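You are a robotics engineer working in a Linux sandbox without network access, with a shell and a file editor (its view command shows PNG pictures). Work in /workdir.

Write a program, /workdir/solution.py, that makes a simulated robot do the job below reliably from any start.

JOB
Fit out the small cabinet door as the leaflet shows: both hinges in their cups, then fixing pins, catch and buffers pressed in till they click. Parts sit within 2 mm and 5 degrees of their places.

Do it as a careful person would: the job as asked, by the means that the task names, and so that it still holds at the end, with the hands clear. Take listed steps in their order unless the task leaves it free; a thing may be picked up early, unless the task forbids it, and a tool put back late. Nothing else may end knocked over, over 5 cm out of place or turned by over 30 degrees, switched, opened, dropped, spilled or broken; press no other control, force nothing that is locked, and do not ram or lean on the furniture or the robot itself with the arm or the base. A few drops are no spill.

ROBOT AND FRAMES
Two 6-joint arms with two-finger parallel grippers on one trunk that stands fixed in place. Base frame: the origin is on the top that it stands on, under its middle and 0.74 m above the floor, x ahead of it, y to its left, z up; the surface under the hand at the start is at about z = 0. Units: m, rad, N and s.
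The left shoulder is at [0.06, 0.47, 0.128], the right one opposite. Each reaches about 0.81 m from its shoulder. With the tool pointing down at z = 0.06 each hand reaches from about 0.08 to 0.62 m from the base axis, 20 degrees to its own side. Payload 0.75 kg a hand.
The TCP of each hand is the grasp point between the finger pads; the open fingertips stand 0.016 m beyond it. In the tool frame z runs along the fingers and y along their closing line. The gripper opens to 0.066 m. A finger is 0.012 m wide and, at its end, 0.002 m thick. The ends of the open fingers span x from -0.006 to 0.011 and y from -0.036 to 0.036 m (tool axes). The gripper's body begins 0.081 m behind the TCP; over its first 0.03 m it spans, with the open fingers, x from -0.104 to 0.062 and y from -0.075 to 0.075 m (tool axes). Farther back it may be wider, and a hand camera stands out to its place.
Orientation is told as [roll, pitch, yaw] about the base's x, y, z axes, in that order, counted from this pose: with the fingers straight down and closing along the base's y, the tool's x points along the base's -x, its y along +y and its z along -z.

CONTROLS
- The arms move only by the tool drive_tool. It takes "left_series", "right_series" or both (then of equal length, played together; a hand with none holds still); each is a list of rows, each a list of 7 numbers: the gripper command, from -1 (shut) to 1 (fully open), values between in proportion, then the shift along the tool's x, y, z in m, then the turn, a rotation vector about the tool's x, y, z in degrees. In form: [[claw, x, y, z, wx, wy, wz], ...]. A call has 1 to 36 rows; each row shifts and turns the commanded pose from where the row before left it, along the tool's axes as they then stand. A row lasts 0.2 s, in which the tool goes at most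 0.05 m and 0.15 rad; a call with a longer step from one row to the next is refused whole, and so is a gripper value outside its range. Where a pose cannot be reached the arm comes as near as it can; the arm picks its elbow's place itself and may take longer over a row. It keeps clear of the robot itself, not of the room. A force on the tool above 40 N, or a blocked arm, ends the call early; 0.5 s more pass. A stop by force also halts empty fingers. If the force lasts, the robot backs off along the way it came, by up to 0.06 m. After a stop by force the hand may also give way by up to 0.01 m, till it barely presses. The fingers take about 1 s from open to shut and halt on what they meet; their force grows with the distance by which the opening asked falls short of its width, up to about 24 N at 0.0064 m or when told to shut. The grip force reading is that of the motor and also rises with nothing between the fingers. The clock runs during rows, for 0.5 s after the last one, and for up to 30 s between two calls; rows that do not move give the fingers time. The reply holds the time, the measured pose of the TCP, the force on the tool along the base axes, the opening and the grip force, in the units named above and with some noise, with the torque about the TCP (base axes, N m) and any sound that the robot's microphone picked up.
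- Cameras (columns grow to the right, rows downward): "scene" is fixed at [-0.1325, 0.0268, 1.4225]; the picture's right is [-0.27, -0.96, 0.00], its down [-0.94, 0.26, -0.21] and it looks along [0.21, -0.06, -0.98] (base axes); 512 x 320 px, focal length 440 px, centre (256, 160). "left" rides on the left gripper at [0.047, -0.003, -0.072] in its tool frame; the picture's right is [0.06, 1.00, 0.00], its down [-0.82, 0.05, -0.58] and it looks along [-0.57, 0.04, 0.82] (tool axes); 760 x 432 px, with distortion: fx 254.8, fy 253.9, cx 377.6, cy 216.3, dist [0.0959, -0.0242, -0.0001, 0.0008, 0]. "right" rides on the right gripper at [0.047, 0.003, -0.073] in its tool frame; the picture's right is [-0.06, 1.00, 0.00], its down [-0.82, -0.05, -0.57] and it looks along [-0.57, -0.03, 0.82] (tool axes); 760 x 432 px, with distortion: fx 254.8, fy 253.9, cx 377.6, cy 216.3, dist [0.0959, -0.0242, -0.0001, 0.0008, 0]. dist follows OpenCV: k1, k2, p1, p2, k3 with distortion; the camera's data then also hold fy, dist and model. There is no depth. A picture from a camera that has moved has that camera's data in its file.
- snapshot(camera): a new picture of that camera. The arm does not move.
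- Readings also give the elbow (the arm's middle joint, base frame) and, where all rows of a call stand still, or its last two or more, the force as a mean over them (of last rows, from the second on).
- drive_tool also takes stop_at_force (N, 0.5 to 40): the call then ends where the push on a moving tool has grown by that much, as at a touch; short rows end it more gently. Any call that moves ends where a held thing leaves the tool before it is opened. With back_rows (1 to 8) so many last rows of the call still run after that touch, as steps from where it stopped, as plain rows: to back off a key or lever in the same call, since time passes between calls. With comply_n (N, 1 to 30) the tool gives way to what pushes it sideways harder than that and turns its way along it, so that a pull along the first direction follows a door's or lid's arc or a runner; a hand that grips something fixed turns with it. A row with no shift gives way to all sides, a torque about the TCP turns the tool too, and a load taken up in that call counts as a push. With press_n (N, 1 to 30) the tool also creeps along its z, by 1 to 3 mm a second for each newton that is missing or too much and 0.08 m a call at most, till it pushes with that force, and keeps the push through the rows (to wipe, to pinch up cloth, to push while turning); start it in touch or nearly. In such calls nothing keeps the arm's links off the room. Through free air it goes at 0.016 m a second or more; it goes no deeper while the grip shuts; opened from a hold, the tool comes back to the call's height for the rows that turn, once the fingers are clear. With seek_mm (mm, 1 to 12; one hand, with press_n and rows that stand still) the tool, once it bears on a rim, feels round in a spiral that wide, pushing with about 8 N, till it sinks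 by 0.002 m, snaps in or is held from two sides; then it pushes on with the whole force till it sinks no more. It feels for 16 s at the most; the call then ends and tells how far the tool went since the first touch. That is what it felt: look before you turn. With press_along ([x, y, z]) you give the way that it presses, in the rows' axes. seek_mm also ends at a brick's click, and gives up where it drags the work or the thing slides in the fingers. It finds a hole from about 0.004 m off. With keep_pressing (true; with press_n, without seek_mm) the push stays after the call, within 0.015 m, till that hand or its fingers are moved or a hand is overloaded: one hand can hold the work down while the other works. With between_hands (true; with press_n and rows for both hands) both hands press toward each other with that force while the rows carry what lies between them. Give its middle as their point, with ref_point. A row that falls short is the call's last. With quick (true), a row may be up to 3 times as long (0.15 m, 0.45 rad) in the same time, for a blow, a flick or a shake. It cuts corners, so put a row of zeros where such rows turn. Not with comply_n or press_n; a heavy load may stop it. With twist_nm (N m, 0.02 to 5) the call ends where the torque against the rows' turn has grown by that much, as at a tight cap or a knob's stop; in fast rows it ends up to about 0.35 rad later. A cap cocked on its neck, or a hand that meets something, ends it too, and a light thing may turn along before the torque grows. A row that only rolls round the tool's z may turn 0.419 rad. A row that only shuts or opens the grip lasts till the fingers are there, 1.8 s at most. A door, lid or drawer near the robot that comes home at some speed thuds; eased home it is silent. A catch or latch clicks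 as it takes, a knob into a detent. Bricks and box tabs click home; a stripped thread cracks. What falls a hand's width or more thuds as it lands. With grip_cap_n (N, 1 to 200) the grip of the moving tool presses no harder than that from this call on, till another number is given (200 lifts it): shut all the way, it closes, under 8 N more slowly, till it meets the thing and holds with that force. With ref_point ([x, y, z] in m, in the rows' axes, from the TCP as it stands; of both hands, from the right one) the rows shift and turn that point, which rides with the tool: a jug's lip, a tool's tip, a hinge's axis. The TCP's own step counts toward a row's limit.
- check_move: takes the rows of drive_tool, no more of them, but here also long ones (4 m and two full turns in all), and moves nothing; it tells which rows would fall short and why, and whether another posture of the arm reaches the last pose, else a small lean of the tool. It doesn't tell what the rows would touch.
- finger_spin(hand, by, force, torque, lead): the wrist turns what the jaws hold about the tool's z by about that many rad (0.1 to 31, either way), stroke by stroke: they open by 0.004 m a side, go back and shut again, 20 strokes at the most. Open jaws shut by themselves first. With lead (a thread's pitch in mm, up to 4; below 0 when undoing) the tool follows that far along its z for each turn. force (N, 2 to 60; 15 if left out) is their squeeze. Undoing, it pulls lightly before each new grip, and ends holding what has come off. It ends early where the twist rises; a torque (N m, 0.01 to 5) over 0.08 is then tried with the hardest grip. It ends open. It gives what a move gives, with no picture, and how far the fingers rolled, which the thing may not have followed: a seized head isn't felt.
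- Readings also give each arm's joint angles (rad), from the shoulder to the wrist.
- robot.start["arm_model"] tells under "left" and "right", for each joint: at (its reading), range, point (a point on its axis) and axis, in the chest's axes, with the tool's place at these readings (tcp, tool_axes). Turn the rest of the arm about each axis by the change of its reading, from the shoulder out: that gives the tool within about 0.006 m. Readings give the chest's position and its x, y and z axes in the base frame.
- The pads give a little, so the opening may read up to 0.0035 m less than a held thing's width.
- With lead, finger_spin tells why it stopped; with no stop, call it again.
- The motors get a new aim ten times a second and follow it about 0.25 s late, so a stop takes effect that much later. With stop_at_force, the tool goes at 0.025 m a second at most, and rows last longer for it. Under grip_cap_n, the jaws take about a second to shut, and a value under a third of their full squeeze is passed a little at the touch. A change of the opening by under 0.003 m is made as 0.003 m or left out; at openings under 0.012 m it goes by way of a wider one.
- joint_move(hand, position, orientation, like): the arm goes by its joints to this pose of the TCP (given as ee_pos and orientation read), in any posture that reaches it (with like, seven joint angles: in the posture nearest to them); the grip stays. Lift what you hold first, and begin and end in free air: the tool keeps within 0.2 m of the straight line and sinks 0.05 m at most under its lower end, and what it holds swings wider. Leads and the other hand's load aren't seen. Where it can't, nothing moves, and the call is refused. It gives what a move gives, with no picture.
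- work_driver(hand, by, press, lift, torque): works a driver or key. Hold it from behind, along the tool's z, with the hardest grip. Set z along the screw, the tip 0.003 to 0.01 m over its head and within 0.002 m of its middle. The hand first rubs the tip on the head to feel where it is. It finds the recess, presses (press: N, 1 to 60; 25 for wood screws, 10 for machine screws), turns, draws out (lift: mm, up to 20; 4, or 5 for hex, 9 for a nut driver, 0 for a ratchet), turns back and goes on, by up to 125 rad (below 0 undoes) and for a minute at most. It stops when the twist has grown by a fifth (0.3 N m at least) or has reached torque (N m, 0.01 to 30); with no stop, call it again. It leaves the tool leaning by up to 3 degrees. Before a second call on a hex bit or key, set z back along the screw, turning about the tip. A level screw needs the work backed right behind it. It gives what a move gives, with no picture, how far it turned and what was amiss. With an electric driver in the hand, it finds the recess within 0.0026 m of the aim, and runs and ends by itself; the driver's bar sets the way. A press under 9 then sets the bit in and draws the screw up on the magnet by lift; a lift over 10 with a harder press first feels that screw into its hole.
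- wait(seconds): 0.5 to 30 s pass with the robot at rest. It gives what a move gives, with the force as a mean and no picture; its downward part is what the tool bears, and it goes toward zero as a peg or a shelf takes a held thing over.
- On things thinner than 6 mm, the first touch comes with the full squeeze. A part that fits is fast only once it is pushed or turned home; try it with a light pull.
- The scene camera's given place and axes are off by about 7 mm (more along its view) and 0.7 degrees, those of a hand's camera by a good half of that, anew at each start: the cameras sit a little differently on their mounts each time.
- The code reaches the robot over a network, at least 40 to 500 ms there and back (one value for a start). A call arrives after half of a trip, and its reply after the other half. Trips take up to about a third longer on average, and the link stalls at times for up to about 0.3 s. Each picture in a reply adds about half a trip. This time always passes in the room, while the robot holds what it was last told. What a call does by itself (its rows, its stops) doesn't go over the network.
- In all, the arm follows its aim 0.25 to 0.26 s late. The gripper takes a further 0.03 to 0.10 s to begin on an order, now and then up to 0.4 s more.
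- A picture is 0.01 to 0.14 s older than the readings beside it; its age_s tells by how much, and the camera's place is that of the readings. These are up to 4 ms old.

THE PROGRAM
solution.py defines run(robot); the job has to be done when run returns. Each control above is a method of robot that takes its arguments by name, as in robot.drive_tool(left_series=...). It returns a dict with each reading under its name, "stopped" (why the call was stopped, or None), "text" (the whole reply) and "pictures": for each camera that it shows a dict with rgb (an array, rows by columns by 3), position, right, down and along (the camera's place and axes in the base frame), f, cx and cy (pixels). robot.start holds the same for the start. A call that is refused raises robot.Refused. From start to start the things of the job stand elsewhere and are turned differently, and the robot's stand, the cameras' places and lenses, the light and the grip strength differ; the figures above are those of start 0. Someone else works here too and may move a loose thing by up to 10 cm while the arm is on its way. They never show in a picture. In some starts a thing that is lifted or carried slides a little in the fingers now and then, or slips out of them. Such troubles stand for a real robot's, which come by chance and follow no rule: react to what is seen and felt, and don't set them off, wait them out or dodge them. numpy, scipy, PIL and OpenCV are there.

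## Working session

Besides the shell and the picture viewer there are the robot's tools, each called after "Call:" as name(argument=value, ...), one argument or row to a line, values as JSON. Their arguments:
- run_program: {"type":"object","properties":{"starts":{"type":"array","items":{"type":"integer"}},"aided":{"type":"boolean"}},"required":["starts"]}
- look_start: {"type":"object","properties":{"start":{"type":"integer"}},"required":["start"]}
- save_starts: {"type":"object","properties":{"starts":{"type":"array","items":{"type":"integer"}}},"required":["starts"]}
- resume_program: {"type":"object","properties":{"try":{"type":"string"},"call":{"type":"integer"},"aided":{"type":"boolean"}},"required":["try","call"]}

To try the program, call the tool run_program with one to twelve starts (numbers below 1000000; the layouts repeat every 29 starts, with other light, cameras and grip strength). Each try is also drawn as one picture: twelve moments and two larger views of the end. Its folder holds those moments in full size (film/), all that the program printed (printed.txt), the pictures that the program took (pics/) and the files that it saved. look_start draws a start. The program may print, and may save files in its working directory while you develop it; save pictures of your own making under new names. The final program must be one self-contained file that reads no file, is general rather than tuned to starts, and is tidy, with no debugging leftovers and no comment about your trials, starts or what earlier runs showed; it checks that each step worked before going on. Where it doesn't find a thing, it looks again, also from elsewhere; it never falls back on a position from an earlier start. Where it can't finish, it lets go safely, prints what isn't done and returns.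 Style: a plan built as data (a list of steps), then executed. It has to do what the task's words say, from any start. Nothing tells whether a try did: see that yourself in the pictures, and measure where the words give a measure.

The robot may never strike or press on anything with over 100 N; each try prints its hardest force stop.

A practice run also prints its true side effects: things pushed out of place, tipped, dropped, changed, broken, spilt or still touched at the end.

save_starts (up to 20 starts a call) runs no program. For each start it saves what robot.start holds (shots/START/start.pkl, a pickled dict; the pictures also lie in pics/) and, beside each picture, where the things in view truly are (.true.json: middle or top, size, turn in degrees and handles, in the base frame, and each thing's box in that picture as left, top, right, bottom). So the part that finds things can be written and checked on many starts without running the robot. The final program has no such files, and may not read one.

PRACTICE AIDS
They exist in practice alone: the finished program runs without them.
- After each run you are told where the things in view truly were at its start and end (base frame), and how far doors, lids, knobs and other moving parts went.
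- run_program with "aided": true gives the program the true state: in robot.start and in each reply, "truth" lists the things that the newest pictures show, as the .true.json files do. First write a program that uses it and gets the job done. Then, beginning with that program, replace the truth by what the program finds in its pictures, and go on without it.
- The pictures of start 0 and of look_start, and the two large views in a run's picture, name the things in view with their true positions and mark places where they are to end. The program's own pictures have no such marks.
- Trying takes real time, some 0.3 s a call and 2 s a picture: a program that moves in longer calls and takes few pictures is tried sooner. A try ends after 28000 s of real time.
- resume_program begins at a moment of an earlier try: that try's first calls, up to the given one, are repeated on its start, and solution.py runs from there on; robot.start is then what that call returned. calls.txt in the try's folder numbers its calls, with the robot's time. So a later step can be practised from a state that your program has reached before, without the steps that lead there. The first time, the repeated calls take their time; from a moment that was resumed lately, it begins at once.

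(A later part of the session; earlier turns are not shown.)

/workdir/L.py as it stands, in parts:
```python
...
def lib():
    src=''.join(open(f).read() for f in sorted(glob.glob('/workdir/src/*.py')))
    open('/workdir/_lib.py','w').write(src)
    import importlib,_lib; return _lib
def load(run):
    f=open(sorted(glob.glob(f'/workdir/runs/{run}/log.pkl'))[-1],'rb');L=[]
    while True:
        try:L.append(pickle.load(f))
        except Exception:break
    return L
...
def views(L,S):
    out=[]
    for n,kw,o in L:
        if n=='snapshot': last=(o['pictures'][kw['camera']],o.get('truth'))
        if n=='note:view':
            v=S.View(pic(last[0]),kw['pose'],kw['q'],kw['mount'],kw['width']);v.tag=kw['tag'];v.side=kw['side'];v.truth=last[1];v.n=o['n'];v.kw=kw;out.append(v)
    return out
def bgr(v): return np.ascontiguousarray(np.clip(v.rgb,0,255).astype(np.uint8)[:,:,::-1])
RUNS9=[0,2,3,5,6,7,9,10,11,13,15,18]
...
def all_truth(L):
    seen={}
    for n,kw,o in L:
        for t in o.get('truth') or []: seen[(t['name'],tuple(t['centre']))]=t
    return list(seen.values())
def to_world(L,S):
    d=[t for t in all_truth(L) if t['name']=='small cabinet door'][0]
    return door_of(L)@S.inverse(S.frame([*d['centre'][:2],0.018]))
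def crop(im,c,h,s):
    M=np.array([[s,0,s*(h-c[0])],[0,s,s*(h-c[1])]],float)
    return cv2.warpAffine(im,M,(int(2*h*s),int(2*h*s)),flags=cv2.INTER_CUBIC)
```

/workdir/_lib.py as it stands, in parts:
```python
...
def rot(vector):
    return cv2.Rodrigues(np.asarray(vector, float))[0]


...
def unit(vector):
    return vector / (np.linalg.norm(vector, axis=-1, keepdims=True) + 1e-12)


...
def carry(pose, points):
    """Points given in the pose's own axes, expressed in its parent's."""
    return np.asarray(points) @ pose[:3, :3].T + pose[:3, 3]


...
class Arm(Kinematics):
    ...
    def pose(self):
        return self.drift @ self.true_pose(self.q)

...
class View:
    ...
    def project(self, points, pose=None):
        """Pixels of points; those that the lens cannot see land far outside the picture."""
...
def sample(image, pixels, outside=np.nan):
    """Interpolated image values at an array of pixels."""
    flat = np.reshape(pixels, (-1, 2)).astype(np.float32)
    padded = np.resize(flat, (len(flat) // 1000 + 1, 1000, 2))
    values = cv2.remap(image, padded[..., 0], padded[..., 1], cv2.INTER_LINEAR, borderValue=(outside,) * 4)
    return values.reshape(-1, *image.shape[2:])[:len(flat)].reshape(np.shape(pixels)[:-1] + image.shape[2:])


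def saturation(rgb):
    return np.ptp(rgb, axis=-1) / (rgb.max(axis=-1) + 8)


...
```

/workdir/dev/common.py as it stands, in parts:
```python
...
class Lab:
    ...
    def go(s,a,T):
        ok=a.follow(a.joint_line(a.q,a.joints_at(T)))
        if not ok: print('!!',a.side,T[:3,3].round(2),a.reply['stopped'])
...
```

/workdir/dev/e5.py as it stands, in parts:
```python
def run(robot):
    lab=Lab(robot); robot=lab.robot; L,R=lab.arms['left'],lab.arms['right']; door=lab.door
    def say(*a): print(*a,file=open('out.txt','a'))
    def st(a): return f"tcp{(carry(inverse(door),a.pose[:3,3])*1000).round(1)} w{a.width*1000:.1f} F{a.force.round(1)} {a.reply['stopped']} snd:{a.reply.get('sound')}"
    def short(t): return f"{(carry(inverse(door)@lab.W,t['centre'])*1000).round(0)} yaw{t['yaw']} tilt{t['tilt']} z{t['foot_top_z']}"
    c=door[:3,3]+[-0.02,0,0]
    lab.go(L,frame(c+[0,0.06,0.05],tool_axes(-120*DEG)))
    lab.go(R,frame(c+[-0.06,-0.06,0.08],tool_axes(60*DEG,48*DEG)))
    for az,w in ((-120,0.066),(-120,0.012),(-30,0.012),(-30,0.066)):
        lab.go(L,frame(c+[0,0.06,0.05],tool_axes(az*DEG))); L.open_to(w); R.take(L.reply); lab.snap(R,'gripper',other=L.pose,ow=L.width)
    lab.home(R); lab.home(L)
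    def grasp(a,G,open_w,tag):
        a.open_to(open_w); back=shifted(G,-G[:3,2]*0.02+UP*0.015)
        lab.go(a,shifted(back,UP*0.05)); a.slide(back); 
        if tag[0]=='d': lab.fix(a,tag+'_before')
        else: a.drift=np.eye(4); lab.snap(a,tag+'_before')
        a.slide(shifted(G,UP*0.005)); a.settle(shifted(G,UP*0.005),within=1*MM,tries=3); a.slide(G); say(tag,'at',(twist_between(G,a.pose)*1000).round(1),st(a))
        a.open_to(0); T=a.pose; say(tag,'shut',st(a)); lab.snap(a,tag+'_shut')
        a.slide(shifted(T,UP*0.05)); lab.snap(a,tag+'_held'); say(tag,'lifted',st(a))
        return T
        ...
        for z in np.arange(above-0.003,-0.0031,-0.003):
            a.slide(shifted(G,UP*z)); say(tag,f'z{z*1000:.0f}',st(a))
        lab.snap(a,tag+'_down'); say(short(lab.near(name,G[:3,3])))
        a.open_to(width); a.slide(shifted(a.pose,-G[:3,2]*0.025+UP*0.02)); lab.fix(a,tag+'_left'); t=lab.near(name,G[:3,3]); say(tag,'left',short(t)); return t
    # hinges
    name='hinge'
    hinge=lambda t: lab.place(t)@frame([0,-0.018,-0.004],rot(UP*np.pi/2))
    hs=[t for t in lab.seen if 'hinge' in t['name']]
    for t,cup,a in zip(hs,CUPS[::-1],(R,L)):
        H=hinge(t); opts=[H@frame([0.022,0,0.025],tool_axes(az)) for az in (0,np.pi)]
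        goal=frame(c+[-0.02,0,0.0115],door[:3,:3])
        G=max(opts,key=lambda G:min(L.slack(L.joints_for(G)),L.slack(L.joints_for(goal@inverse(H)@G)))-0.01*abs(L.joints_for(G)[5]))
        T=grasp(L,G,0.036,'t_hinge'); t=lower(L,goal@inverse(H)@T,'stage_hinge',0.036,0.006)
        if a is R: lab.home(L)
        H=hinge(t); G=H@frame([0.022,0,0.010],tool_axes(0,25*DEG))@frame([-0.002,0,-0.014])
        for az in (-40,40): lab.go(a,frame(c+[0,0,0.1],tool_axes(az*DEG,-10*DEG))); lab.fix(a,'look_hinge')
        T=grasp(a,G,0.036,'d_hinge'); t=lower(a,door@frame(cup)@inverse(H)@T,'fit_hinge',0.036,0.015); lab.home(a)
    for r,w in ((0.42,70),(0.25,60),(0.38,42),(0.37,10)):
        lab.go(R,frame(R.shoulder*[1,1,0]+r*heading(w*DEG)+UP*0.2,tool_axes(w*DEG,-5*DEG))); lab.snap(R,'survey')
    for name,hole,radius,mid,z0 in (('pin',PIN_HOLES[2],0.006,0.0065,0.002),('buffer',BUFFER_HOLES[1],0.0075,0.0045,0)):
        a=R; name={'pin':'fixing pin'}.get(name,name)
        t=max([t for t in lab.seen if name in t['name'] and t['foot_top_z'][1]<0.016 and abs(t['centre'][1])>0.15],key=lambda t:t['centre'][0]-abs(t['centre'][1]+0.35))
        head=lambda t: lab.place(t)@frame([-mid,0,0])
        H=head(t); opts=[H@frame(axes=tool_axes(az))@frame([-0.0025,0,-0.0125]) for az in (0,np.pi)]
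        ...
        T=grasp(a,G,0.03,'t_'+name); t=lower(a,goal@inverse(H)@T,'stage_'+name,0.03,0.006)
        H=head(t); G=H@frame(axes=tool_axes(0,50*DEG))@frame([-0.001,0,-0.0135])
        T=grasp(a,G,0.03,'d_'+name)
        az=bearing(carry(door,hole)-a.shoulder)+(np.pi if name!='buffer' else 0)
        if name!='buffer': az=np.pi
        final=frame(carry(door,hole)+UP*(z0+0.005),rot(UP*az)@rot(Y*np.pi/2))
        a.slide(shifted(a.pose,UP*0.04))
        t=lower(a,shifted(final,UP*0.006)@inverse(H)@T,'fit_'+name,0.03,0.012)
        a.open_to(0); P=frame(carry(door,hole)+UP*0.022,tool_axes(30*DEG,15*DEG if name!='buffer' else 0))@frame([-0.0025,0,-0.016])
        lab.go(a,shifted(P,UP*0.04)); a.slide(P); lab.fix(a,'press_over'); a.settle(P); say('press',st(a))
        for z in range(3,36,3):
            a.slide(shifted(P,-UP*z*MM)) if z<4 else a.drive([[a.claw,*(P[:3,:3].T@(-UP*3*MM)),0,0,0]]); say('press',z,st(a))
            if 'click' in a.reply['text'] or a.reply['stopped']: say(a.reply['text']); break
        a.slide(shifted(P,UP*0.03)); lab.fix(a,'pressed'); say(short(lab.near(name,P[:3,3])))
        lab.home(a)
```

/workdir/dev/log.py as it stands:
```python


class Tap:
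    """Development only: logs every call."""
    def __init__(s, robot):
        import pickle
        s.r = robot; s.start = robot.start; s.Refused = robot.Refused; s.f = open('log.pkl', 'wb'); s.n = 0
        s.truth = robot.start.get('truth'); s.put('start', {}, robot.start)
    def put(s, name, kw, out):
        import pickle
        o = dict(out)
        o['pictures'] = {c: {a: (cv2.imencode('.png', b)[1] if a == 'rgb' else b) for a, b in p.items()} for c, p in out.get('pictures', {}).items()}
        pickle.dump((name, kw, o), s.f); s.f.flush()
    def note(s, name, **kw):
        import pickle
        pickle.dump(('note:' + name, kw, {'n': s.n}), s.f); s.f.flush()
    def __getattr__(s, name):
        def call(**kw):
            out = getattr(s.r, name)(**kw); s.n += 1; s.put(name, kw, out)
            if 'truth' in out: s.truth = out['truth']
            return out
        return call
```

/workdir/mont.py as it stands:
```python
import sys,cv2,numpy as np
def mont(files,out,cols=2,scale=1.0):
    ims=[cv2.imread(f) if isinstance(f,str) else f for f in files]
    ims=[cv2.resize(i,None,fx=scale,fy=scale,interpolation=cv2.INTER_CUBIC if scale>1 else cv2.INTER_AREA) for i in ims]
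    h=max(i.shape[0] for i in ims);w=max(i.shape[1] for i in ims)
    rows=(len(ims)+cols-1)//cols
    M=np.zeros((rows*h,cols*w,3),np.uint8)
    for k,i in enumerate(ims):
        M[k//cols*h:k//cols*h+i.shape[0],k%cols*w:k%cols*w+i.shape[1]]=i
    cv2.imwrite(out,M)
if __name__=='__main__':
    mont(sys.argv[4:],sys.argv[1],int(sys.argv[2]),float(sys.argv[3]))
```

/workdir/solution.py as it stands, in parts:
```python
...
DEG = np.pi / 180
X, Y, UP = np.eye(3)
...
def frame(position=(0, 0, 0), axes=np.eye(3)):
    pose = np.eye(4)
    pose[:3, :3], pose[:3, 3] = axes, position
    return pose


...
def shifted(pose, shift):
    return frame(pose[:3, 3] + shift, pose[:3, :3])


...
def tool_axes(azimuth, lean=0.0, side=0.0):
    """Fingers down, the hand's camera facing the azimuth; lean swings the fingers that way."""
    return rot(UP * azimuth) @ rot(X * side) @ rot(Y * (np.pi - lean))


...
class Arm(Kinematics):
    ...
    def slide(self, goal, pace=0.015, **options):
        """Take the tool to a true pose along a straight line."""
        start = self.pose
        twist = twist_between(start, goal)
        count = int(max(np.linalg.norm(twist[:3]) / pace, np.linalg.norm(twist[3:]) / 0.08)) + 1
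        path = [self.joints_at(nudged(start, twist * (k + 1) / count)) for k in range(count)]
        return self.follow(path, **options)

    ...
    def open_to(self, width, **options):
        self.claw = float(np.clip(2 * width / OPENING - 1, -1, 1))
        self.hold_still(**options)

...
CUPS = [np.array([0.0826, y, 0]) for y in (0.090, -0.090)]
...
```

```bash
cd /workdir && cat runs/010_start10/out.txt | cut -c1-150; cat > an10.py <<'E'
from L import *
S=lib()
L=load('010_start10'); V=views(L,S)
mont([crop((255*(bgr(v)/255.)**0.6).astype(np.uint8),(400,140),140,2.6) for v in V if v.tag=='gripper'],'v/a.png',2)
print([v.tag for v in V if 'hinge' in v.tag])
mont([bgr(v)[:300,100:660] for v in V if 'hinge' in v.tag][:16],'v/b.png',4,0.85)
E
python3 an10.py
```

```text
t_hinge at [ 0.4 -0.6 -0.1 -2.5 -3.6 -1.3] tcp[ 41.5 244.9  17.9] w36.0 F[ 0.7 -0.6  1.7] None snd:None
t_hinge shut tcp[ 41.  245.3  16.8] w15.2 F[-1.2  0.   1.9] None snd:None
t_hinge lifted tcp[ 41.5 245.6  66.3] w15.2 F[ 0.6 -0.4 -3. ] None snd:None
stage_hinge settled 0.6 tcp[-18.1   2.3  41.4] w15.2 F[-1.8  3.9 -1.8] None snd:None
stage_hinge z3 tcp[-18.    1.4  38.9] w15.2 F[ 3.6 -6.5 -0.5] None snd:None
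stage_hinge z0 tcp[-18.2   1.7  38.1] w15.2 F[ 3.4 -6.2  0.7] None snd:None
stage_hinge z-3 tcp[-17.9   1.6  37.7] w15.2 F[-3.7  6.5  3.4] None snd:None
[-21.   1.  18.] yaw-90.0 tilt4 z[0.018, 0.054]
stage_hinge left [-21.   1.  15.] yaw-90.0 tilt0 z[0.018, 0.049]
d_hinge at [ 0.1  0.5 -0.4  1.1 -3.1 -1.8] tcp[-21.    1.5  34.2] w36.0 F[-0.8  0.9  1.7] None snd:None
d_hinge shut tcp[-20.7   1.4  33.7] w15.2 F[0.  0.3 7.1] None snd:None
d_hinge lifted tcp[-20.6   0.8  81.5] w15.2 F[ 0.  -1.4 -3.3] None snd:None
fit_hinge settled 0.6 tcp[101.7 -89.3  38.2] w15.2 F[ 1.4  2.  -1.4] None snd:None
fit_hinge z12 tcp[100.8 -90.1  34.4] w15.2 F[1.6 1.4 0.6] None snd:None
fit_hinge z9 tcp[100.9 -90.   31.7] w15.2 F[-1.9 -3.   0.3] None snd:None
fit_hinge z6 tcp[101.6 -89.6  30.9] w15.2 F[2.6 0.5 4.8] None snd:None
fit_hinge z3 tcp[101.1 -90.5  24.2] w15.2 F[2.2 0.7 1.6] None snd:None
fit_hinge z0 tcp[101.1 -90.6  22.2] w15.2 F[1.9 0.2 2. ] None snd:None
fit_hinge z-3 tcp[101.6 -89.9  21. ] w15.2 F[-0.1 -1.8  7.3] None snd:None
[101. -90.   4.] yaw-90.0 tilt1 z[0.006, 0.037]
fit_hinge left [101. -90.   3.] yaw-89.0 tilt4 z[0.003, 0.038]
t_hinge at [ 0.2  0.2 -0.5  1.5  0.6 -2.2] tcp[ 81.7 383.9  17.5] w36.0 F[ 0.1 -0.8  1.8] None snd:None
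t_hinge shut tcp[ 81.9 383.9  17.1] w15.2 F[0.9 0.7 5.8] None snd:None
t_hinge lifted tcp[ 81.5 384.4  66.5] w15.2 F[ 0.1 -0.2 -2.2] None snd:None
stage_hinge settled 0.6 tcp[-17.    1.4  41.3] w15.2 F[ 0.5 -3.   0.4] None snd:None
stage_hinge z3 tcp[-18.5   0.8  40.8] w15.2 F[-0.2 -2.1  1.3] None snd:None
stage_hinge z0 tcp[-17.3   1.8  34.9] w15.2 F[ 0.8 -0.3  1. ] None snd:None
stage_hinge z-3 tcp[-17.3   1.8  34.8] w15.2 F[-0.6 -0.2  5.3] None snd:None
[-22.   2.  15.] yaw-90.0 tilt0 z[0.018, 0.049]
stage_hinge left [-22.   2.  15.] yaw-90.0 tilt0 z[0.018, 0.049]
['t_hinge_before', 't_hinge_shut', 't_hinge_held', 'stage_hinge_over', 'stage_hinge_settled', 'stage_hinge_down', 'stage_hinge_left', 'look_hinge', 'look_hinge', 'd_hinge_before', 'd_hinge_shut', 'd_hinge_held', 'fit_hinge_over', 'fit_hinge_settled', 'fit_hinge_down', 'fit_hinge_left', 't_hinge_before', 't_hinge_shut', 't_hinge_held', 'stage_hinge_over', 'stage_hinge_settled', 'stage_hinge_down', 'stage_hinge_left']
```

View /workdir/v/a.png

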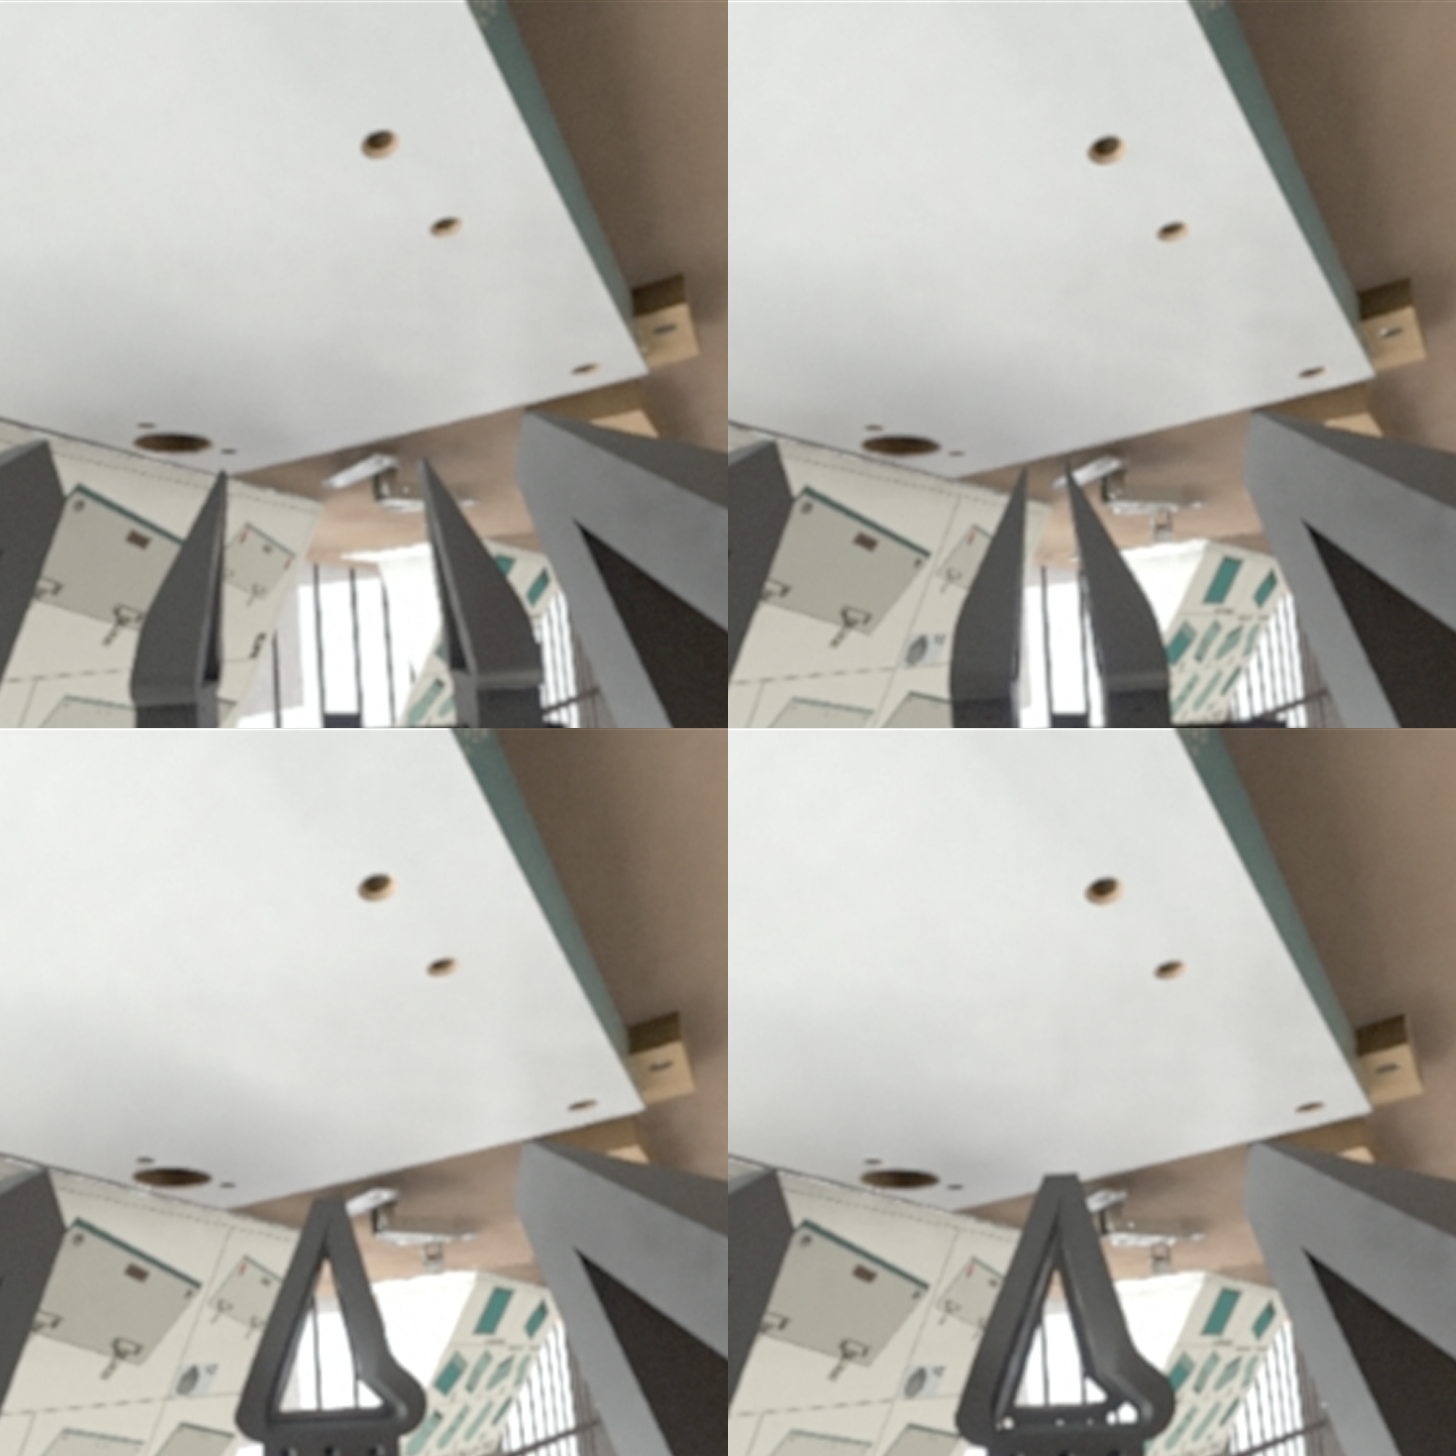

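View /workdir/v/b.png

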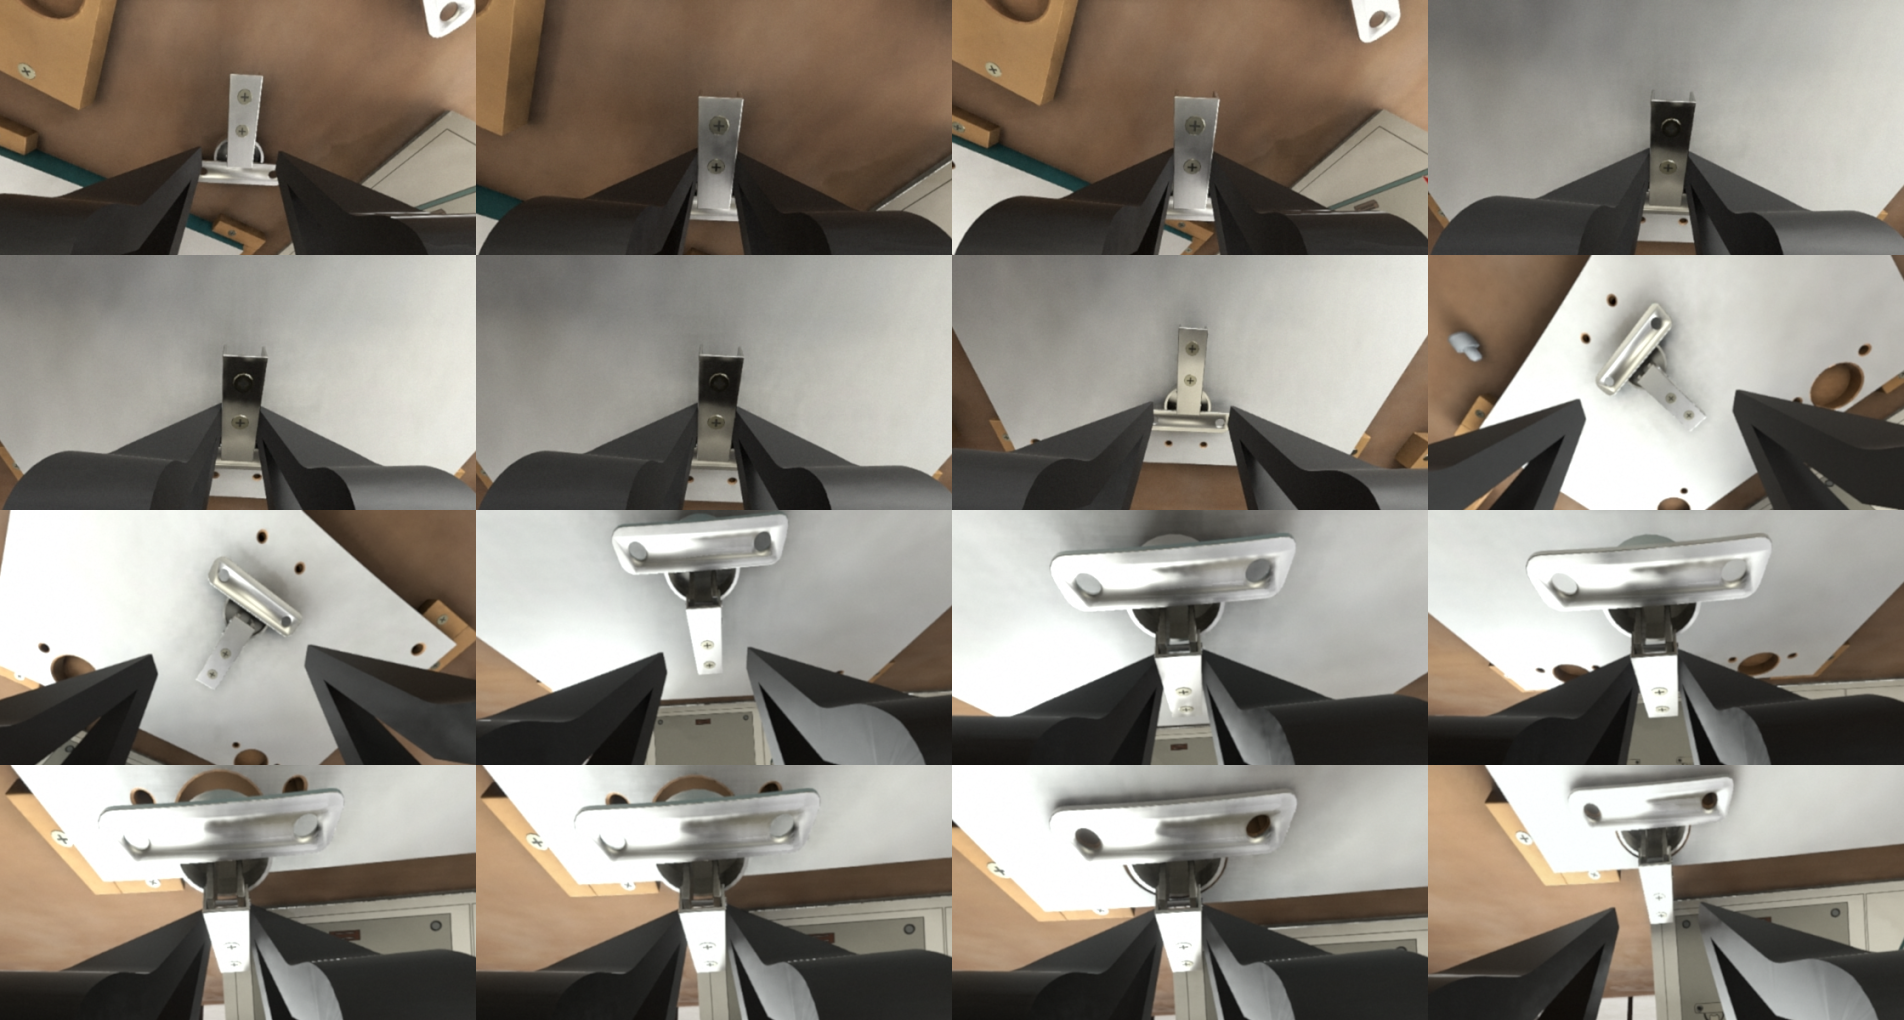

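```bash
cd /workdir && python3 - <<'E'
s=open('dev/e5.py').read()
a=s.index("    lab.go(L,frame(c+[0,0.06,0.05]"); b=s.index("    def grasp(")
s=s[:a]+s[b:]
s=s.replace("for az in (-40,40): lab.go(a,frame(c+[0,0,0.1],tool_axes(az*DEG,-10*DEG)))","for az in (-40,40): lab.go(a,frame(c+[0,0.04*a.outward,0.08],tool_axes(az*DEG,0)))")
s=s.replace("for t,cup,a in zip(hs,CUPS[::-1],(R,L)):","for t,cup,a in zip(hs,CUPS[::-1],(R,)):")
s=s.replace("""        a.open_to(0); P=""","""        a.slide(shifted(a.pose,UP*0.03)); a.open_to(0); P=""")
open('dev/e5.py','w').write(s)
E
cat src/*.py dev/log.py dev/common.py dev/e5.py > solution.py
```

```text
(no output)
```

Call:
run_program(
  starts=[10,9],
  aided=true,
)

```text
start 10: the program crashed; ended at 198 s after 135 calls; force stops 0; side effects: none; picture: runs/011_start10/film.png
truly, at the start (base frame, m): pin-on hinge middle [0.373, 0.217, 0.015], turned 29.0 degrees; pin-on hinge middle [0.41, 0.355, 0.015], turned -22.0 degrees; fixing pin middle [0.361, -0.378, 0.006], turned -85.0 degrees; fixing pin middle [0.073, -0.071, 0.006], turned -97.0 degrees; fixing pin middle [0.402, -0.351, 0.006], turned 1.0 degrees; door buffer middle [0.186, -0.112, 0.008], turned -21.0 degrees; door buffer middle [0.189, -0.435, 0.008], turned -6.0 degrees; press-in catch middle [0.205, -0.322, 0.008], turned -54.0 degrees; small cabinet door middle [0.33, -0.025, 0.009], turned -90.0 degrees; cabinet door leaflet middle [0.574, 0.086, 0.133], turned -90.0 degrees
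truly, at the end (base frame, m): pin-on hinge middle [0.431, -0.115, 0.021], turned -90.0 degrees; pin-on hinge middle [0.41, 0.355, 0.015], turned -22.0 degrees; fixing pin middle [0.073, -0.071, 0.006], turned -97.0 degrees; fixing pin middle [0.312, -0.049, 0.024], turned -35.0 degrees; door buffer middle [0.186, -0.112, 0.008], turned -21.0 degrees; press-in catch middle [0.205, -0.322, 0.008], turned -54.0 degrees; small cabinet door middle [0.33, -0.025, 0.009], turned -90.0 degrees; cabinet door leaflet middle [0.574, 0.086, 0.133], turned -90.0 degrees
Traceback (most recent call last):
  File "solution.py", line 592, in run
    T=grasp(a,G,0.03,'d_'+name)
  File "solution.py", line 554, in grasp
    lab.go(a,shifted(back,UP*0.05)); a.slide(back);
    ~~~~~~^^^^^^^^^^^^^^^^^^^^^^^^^
  File "solution.py", line 527, in go
    ok=a.follow(a.joint_line(a.q,a.joints_at(T)))
                                 ~~~~~~~~~~~^^^
  File "solution.py", line 211, in joints_at
    raise Trouble(f"the {self.side} arm cannot reach there")
<run_path>.Trouble: the right arm cannot reach there

start 9: the program crashed; ended at 111 s after 51 calls; force stops 0; side effects: fitout hinge0 is still touched; picture: runs/011_start9/film.png
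truly, at the start (base frame, m): pin-on hinge middle [0.141, 0.333, 0.015], turned 66.0 degrees; pin-on hinge middle [0.411, 0.213, 0.015], turned -100.0 degrees; fixing pin middle [0.325, -0.402, 0.006], turned 8.0 degrees; fixing pin middle [0.215, -0.509, 0.006], turned -57.0 degrees; door buffer middle [0.335, -0.29, 0.008], turned -99.0 degrees; press-in catch middle [0.236, -0.26, 0.008], turned -5.0 degrees; fittings box leaflet middle [0.508, 0.77, 0.133], turned -90.0 degrees; small cabinet door middle [0.28, -0.075, 0.009], turned -90.0 degrees; cabinet door leaflet middle [0.534, -0.07, 0.133], turned -99.0 degrees
truly, at the end (base frame, m): pin-on hinge middle [0.14, 0.334, 0.062], turned 66.0 degrees; pin-on hinge middle [0.411, 0.213, 0.015], turned -100.0 degrees; fixing pin middle [0.325, -0.402, 0.006], turned 8.0 degrees; door buffer middle [0.335, -0.29, 0.008], turned -99.0 degrees; press-in catch middle [0.236, -0.26, 0.008], turned -5.0 degrees; small cabinet door middle [0.28, -0.075, 0.009], turned -90.0 degrees; cabinet door leaflet middle [0.534, -0.07, 0.133], turned -99.0 degrees
Traceback (most recent call last):
  File "solution.py", line 575, in run
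    T=grasp(L,G,0.036,'t_hinge'); t=lower(L,goal@inverse(H)@T,'stage_hinge',0.036,0.006)
                                    ~~~~~^^^^^^^^^^^^^^^^^^^^^^^^^^^^^^^^^^^^^^^^^^^^^^^
  File "solution.py", line 562, in lower
    lab.go(a,shifted(G,UP*0.06)); a.slide(shifted(G,UP*above)); lab.fix(a,tag+'_over'); e=a.settle(shifted(G,UP*above)); lab.fix(a,tag+'_settled'); say(tag,'settled',round(e*1000,1),st(a))
    ~~~~~~^^^^^^^^^^^^^^^^^^^^^^
  File "solution.py", line 527, in go
    ok=a.follow(a.joint_line(a.q,a.joints_at(T)))
                                 ~~~~~~~~~~~^^^
  File "solution.py", line 211, in joints_at
    raise Trouble(f"the {self.side} arm cannot reach there")
<run_path>.Trouble: the left arm cannot reach there
```

```bash
cd /workdir && grep -A30 "t_fixing pin at" runs/011_start10/out.txt | cut -c1-150; cat > an10.py <<'E'
from L import *
S=lib()
L=load('011_start10'); V=views(L,S)
print([v.tag for v in V if 'pin' in v.tag])
mont([bgr(v)[:300,150:610] for v in V if 'pin' in v.tag][:16],'v/b.png',4,1)
E
python3 an10.py
```

```text
t_fixing pin at [-0.7  0.  -1.1  3.3 -4.4 -4. ] tcp[  67.3 -326.    -0.6] w30.0 F[-0.2 -0.4  1.7] None snd:None
t_fixing pin shut tcp[  66.3 -325.6   -1.8] w10.9 F[-0.3  0.1  1.3] None snd:None
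t_fixing pin lifted tcp[  67.  -325.    48.5] w10.9 F[-1.1  0.3 -3.6] None snd:None
stage_fixing pin settled 0.4 tcp[-21.7 -27.8  22.2] w10.9 F[0.6 0.5 1.4] None snd:None
stage_fixing pin z3 tcp[-22.2 -28.9  17.9] w10.9 F[0.8 1.5 1.4] None snd:None
stage_fixing pin z0 tcp[-22.  -29.   15.9] w10.9 F[-0.6 -0.6  6.8] None snd:None
stage_fixing pin z-3 tcp[-22.2 -28.8  15.6] w10.9 F[-1.3 -3.2 14.6] None snd:None
[-19. -24.   6.] yaw145.0 tilt90 z[0.017, 0.031]
stage_fixing pin left [-18. -24.   6.] yaw-35.0 tilt90 z[0.017, 0.031]
['t_fixing pin_before', 't_fixing pin_shut', 't_fixing pin_held', 'stage_fixing pin_over', 'stage_fixing pin_settled', 'stage_fixing pin_down', 'stage_fixing pin_left']
```

View /workdir/v/b.png

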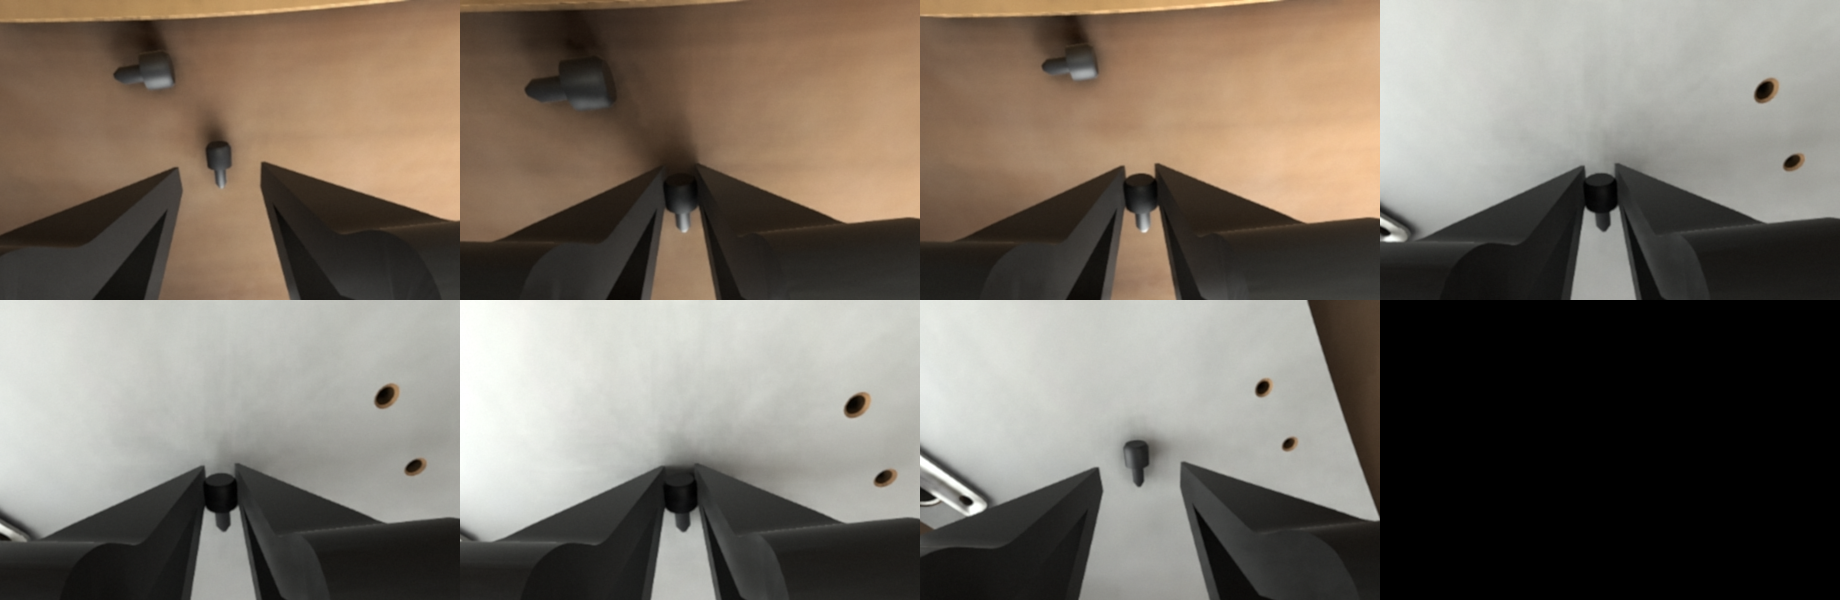

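```bash
cd /workdir
cat > an10.py <<'E'
from L import *
S=lib()
ims=[]
for r in RUNS9:
    L=load(f'009_start{r}'); V=[v for v in views(L,S) if v.tag in('survey',)]; W=to_world(L,S)
    xs=np.arange(0.72,-0.12,-0.002); ys=np.arange(0.72,-0.72,-0.002)
    G=np.stack(np.meshgrid(xs,ys,[0],indexing='ij'),-1)[:,:,0]; P=S.carry(W,G)
    acc=np.zeros(G.shape); wt=np.zeros(G.shape[:2])
    for v in V:
        p=v.project(P); c=S.sample(v.rgb,p); 
        u=p[...,0]-380; ok=(p[...,1]<140+0.25*np.clip(abs(u)-80,0,200))|((abs(u)<55+0.3*(p[...,1]-200))&(p[...,1]<330))
        d=S.unit(P-v.pose[:3,3]); w=np.where(ok&np.isfinite(c[...,0]),(-d[...,2])**4*(1+20*(S.saturation(np.nan_to_num(c))>0.3)),0)
        b=w>wt; acc[b]=c[b]; wt[b]=w[b]
    im=np.ascontiguousarray((255*(acc/255)**0.8).astype(np.uint8)[...,::-1])
    for y in (-0.6,-0.55,0.55): cv2.line(im,(int((0.72-y)/0.002),0),(int((0.72-y)/0.002),420),(0,255,0),1)
    t=[t for t in all_truth(L) if t['name']=='cabinet door leaflet'][0]
    q=S.carry(S.frame(t['centre'],S.rot(S.UP*t['yaw']*S.DEG)),np.array([[1,1,0],[1,-1,0],[-1,-1,0],[-1,1,0]])*[0.21,0.0965,0])
    cv2.polylines(im,[((0.72-q[:,[1,0]])/0.002).astype(np.int32)],1,(255,0,0)); cv2.putText(im,str(r),(5,20),0,0.7,(0,255,255))
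    ims.append(im)
mont(ims,'v/a.png',3,0.9)
E
python3 an10.py
```

```text
(no output)
```

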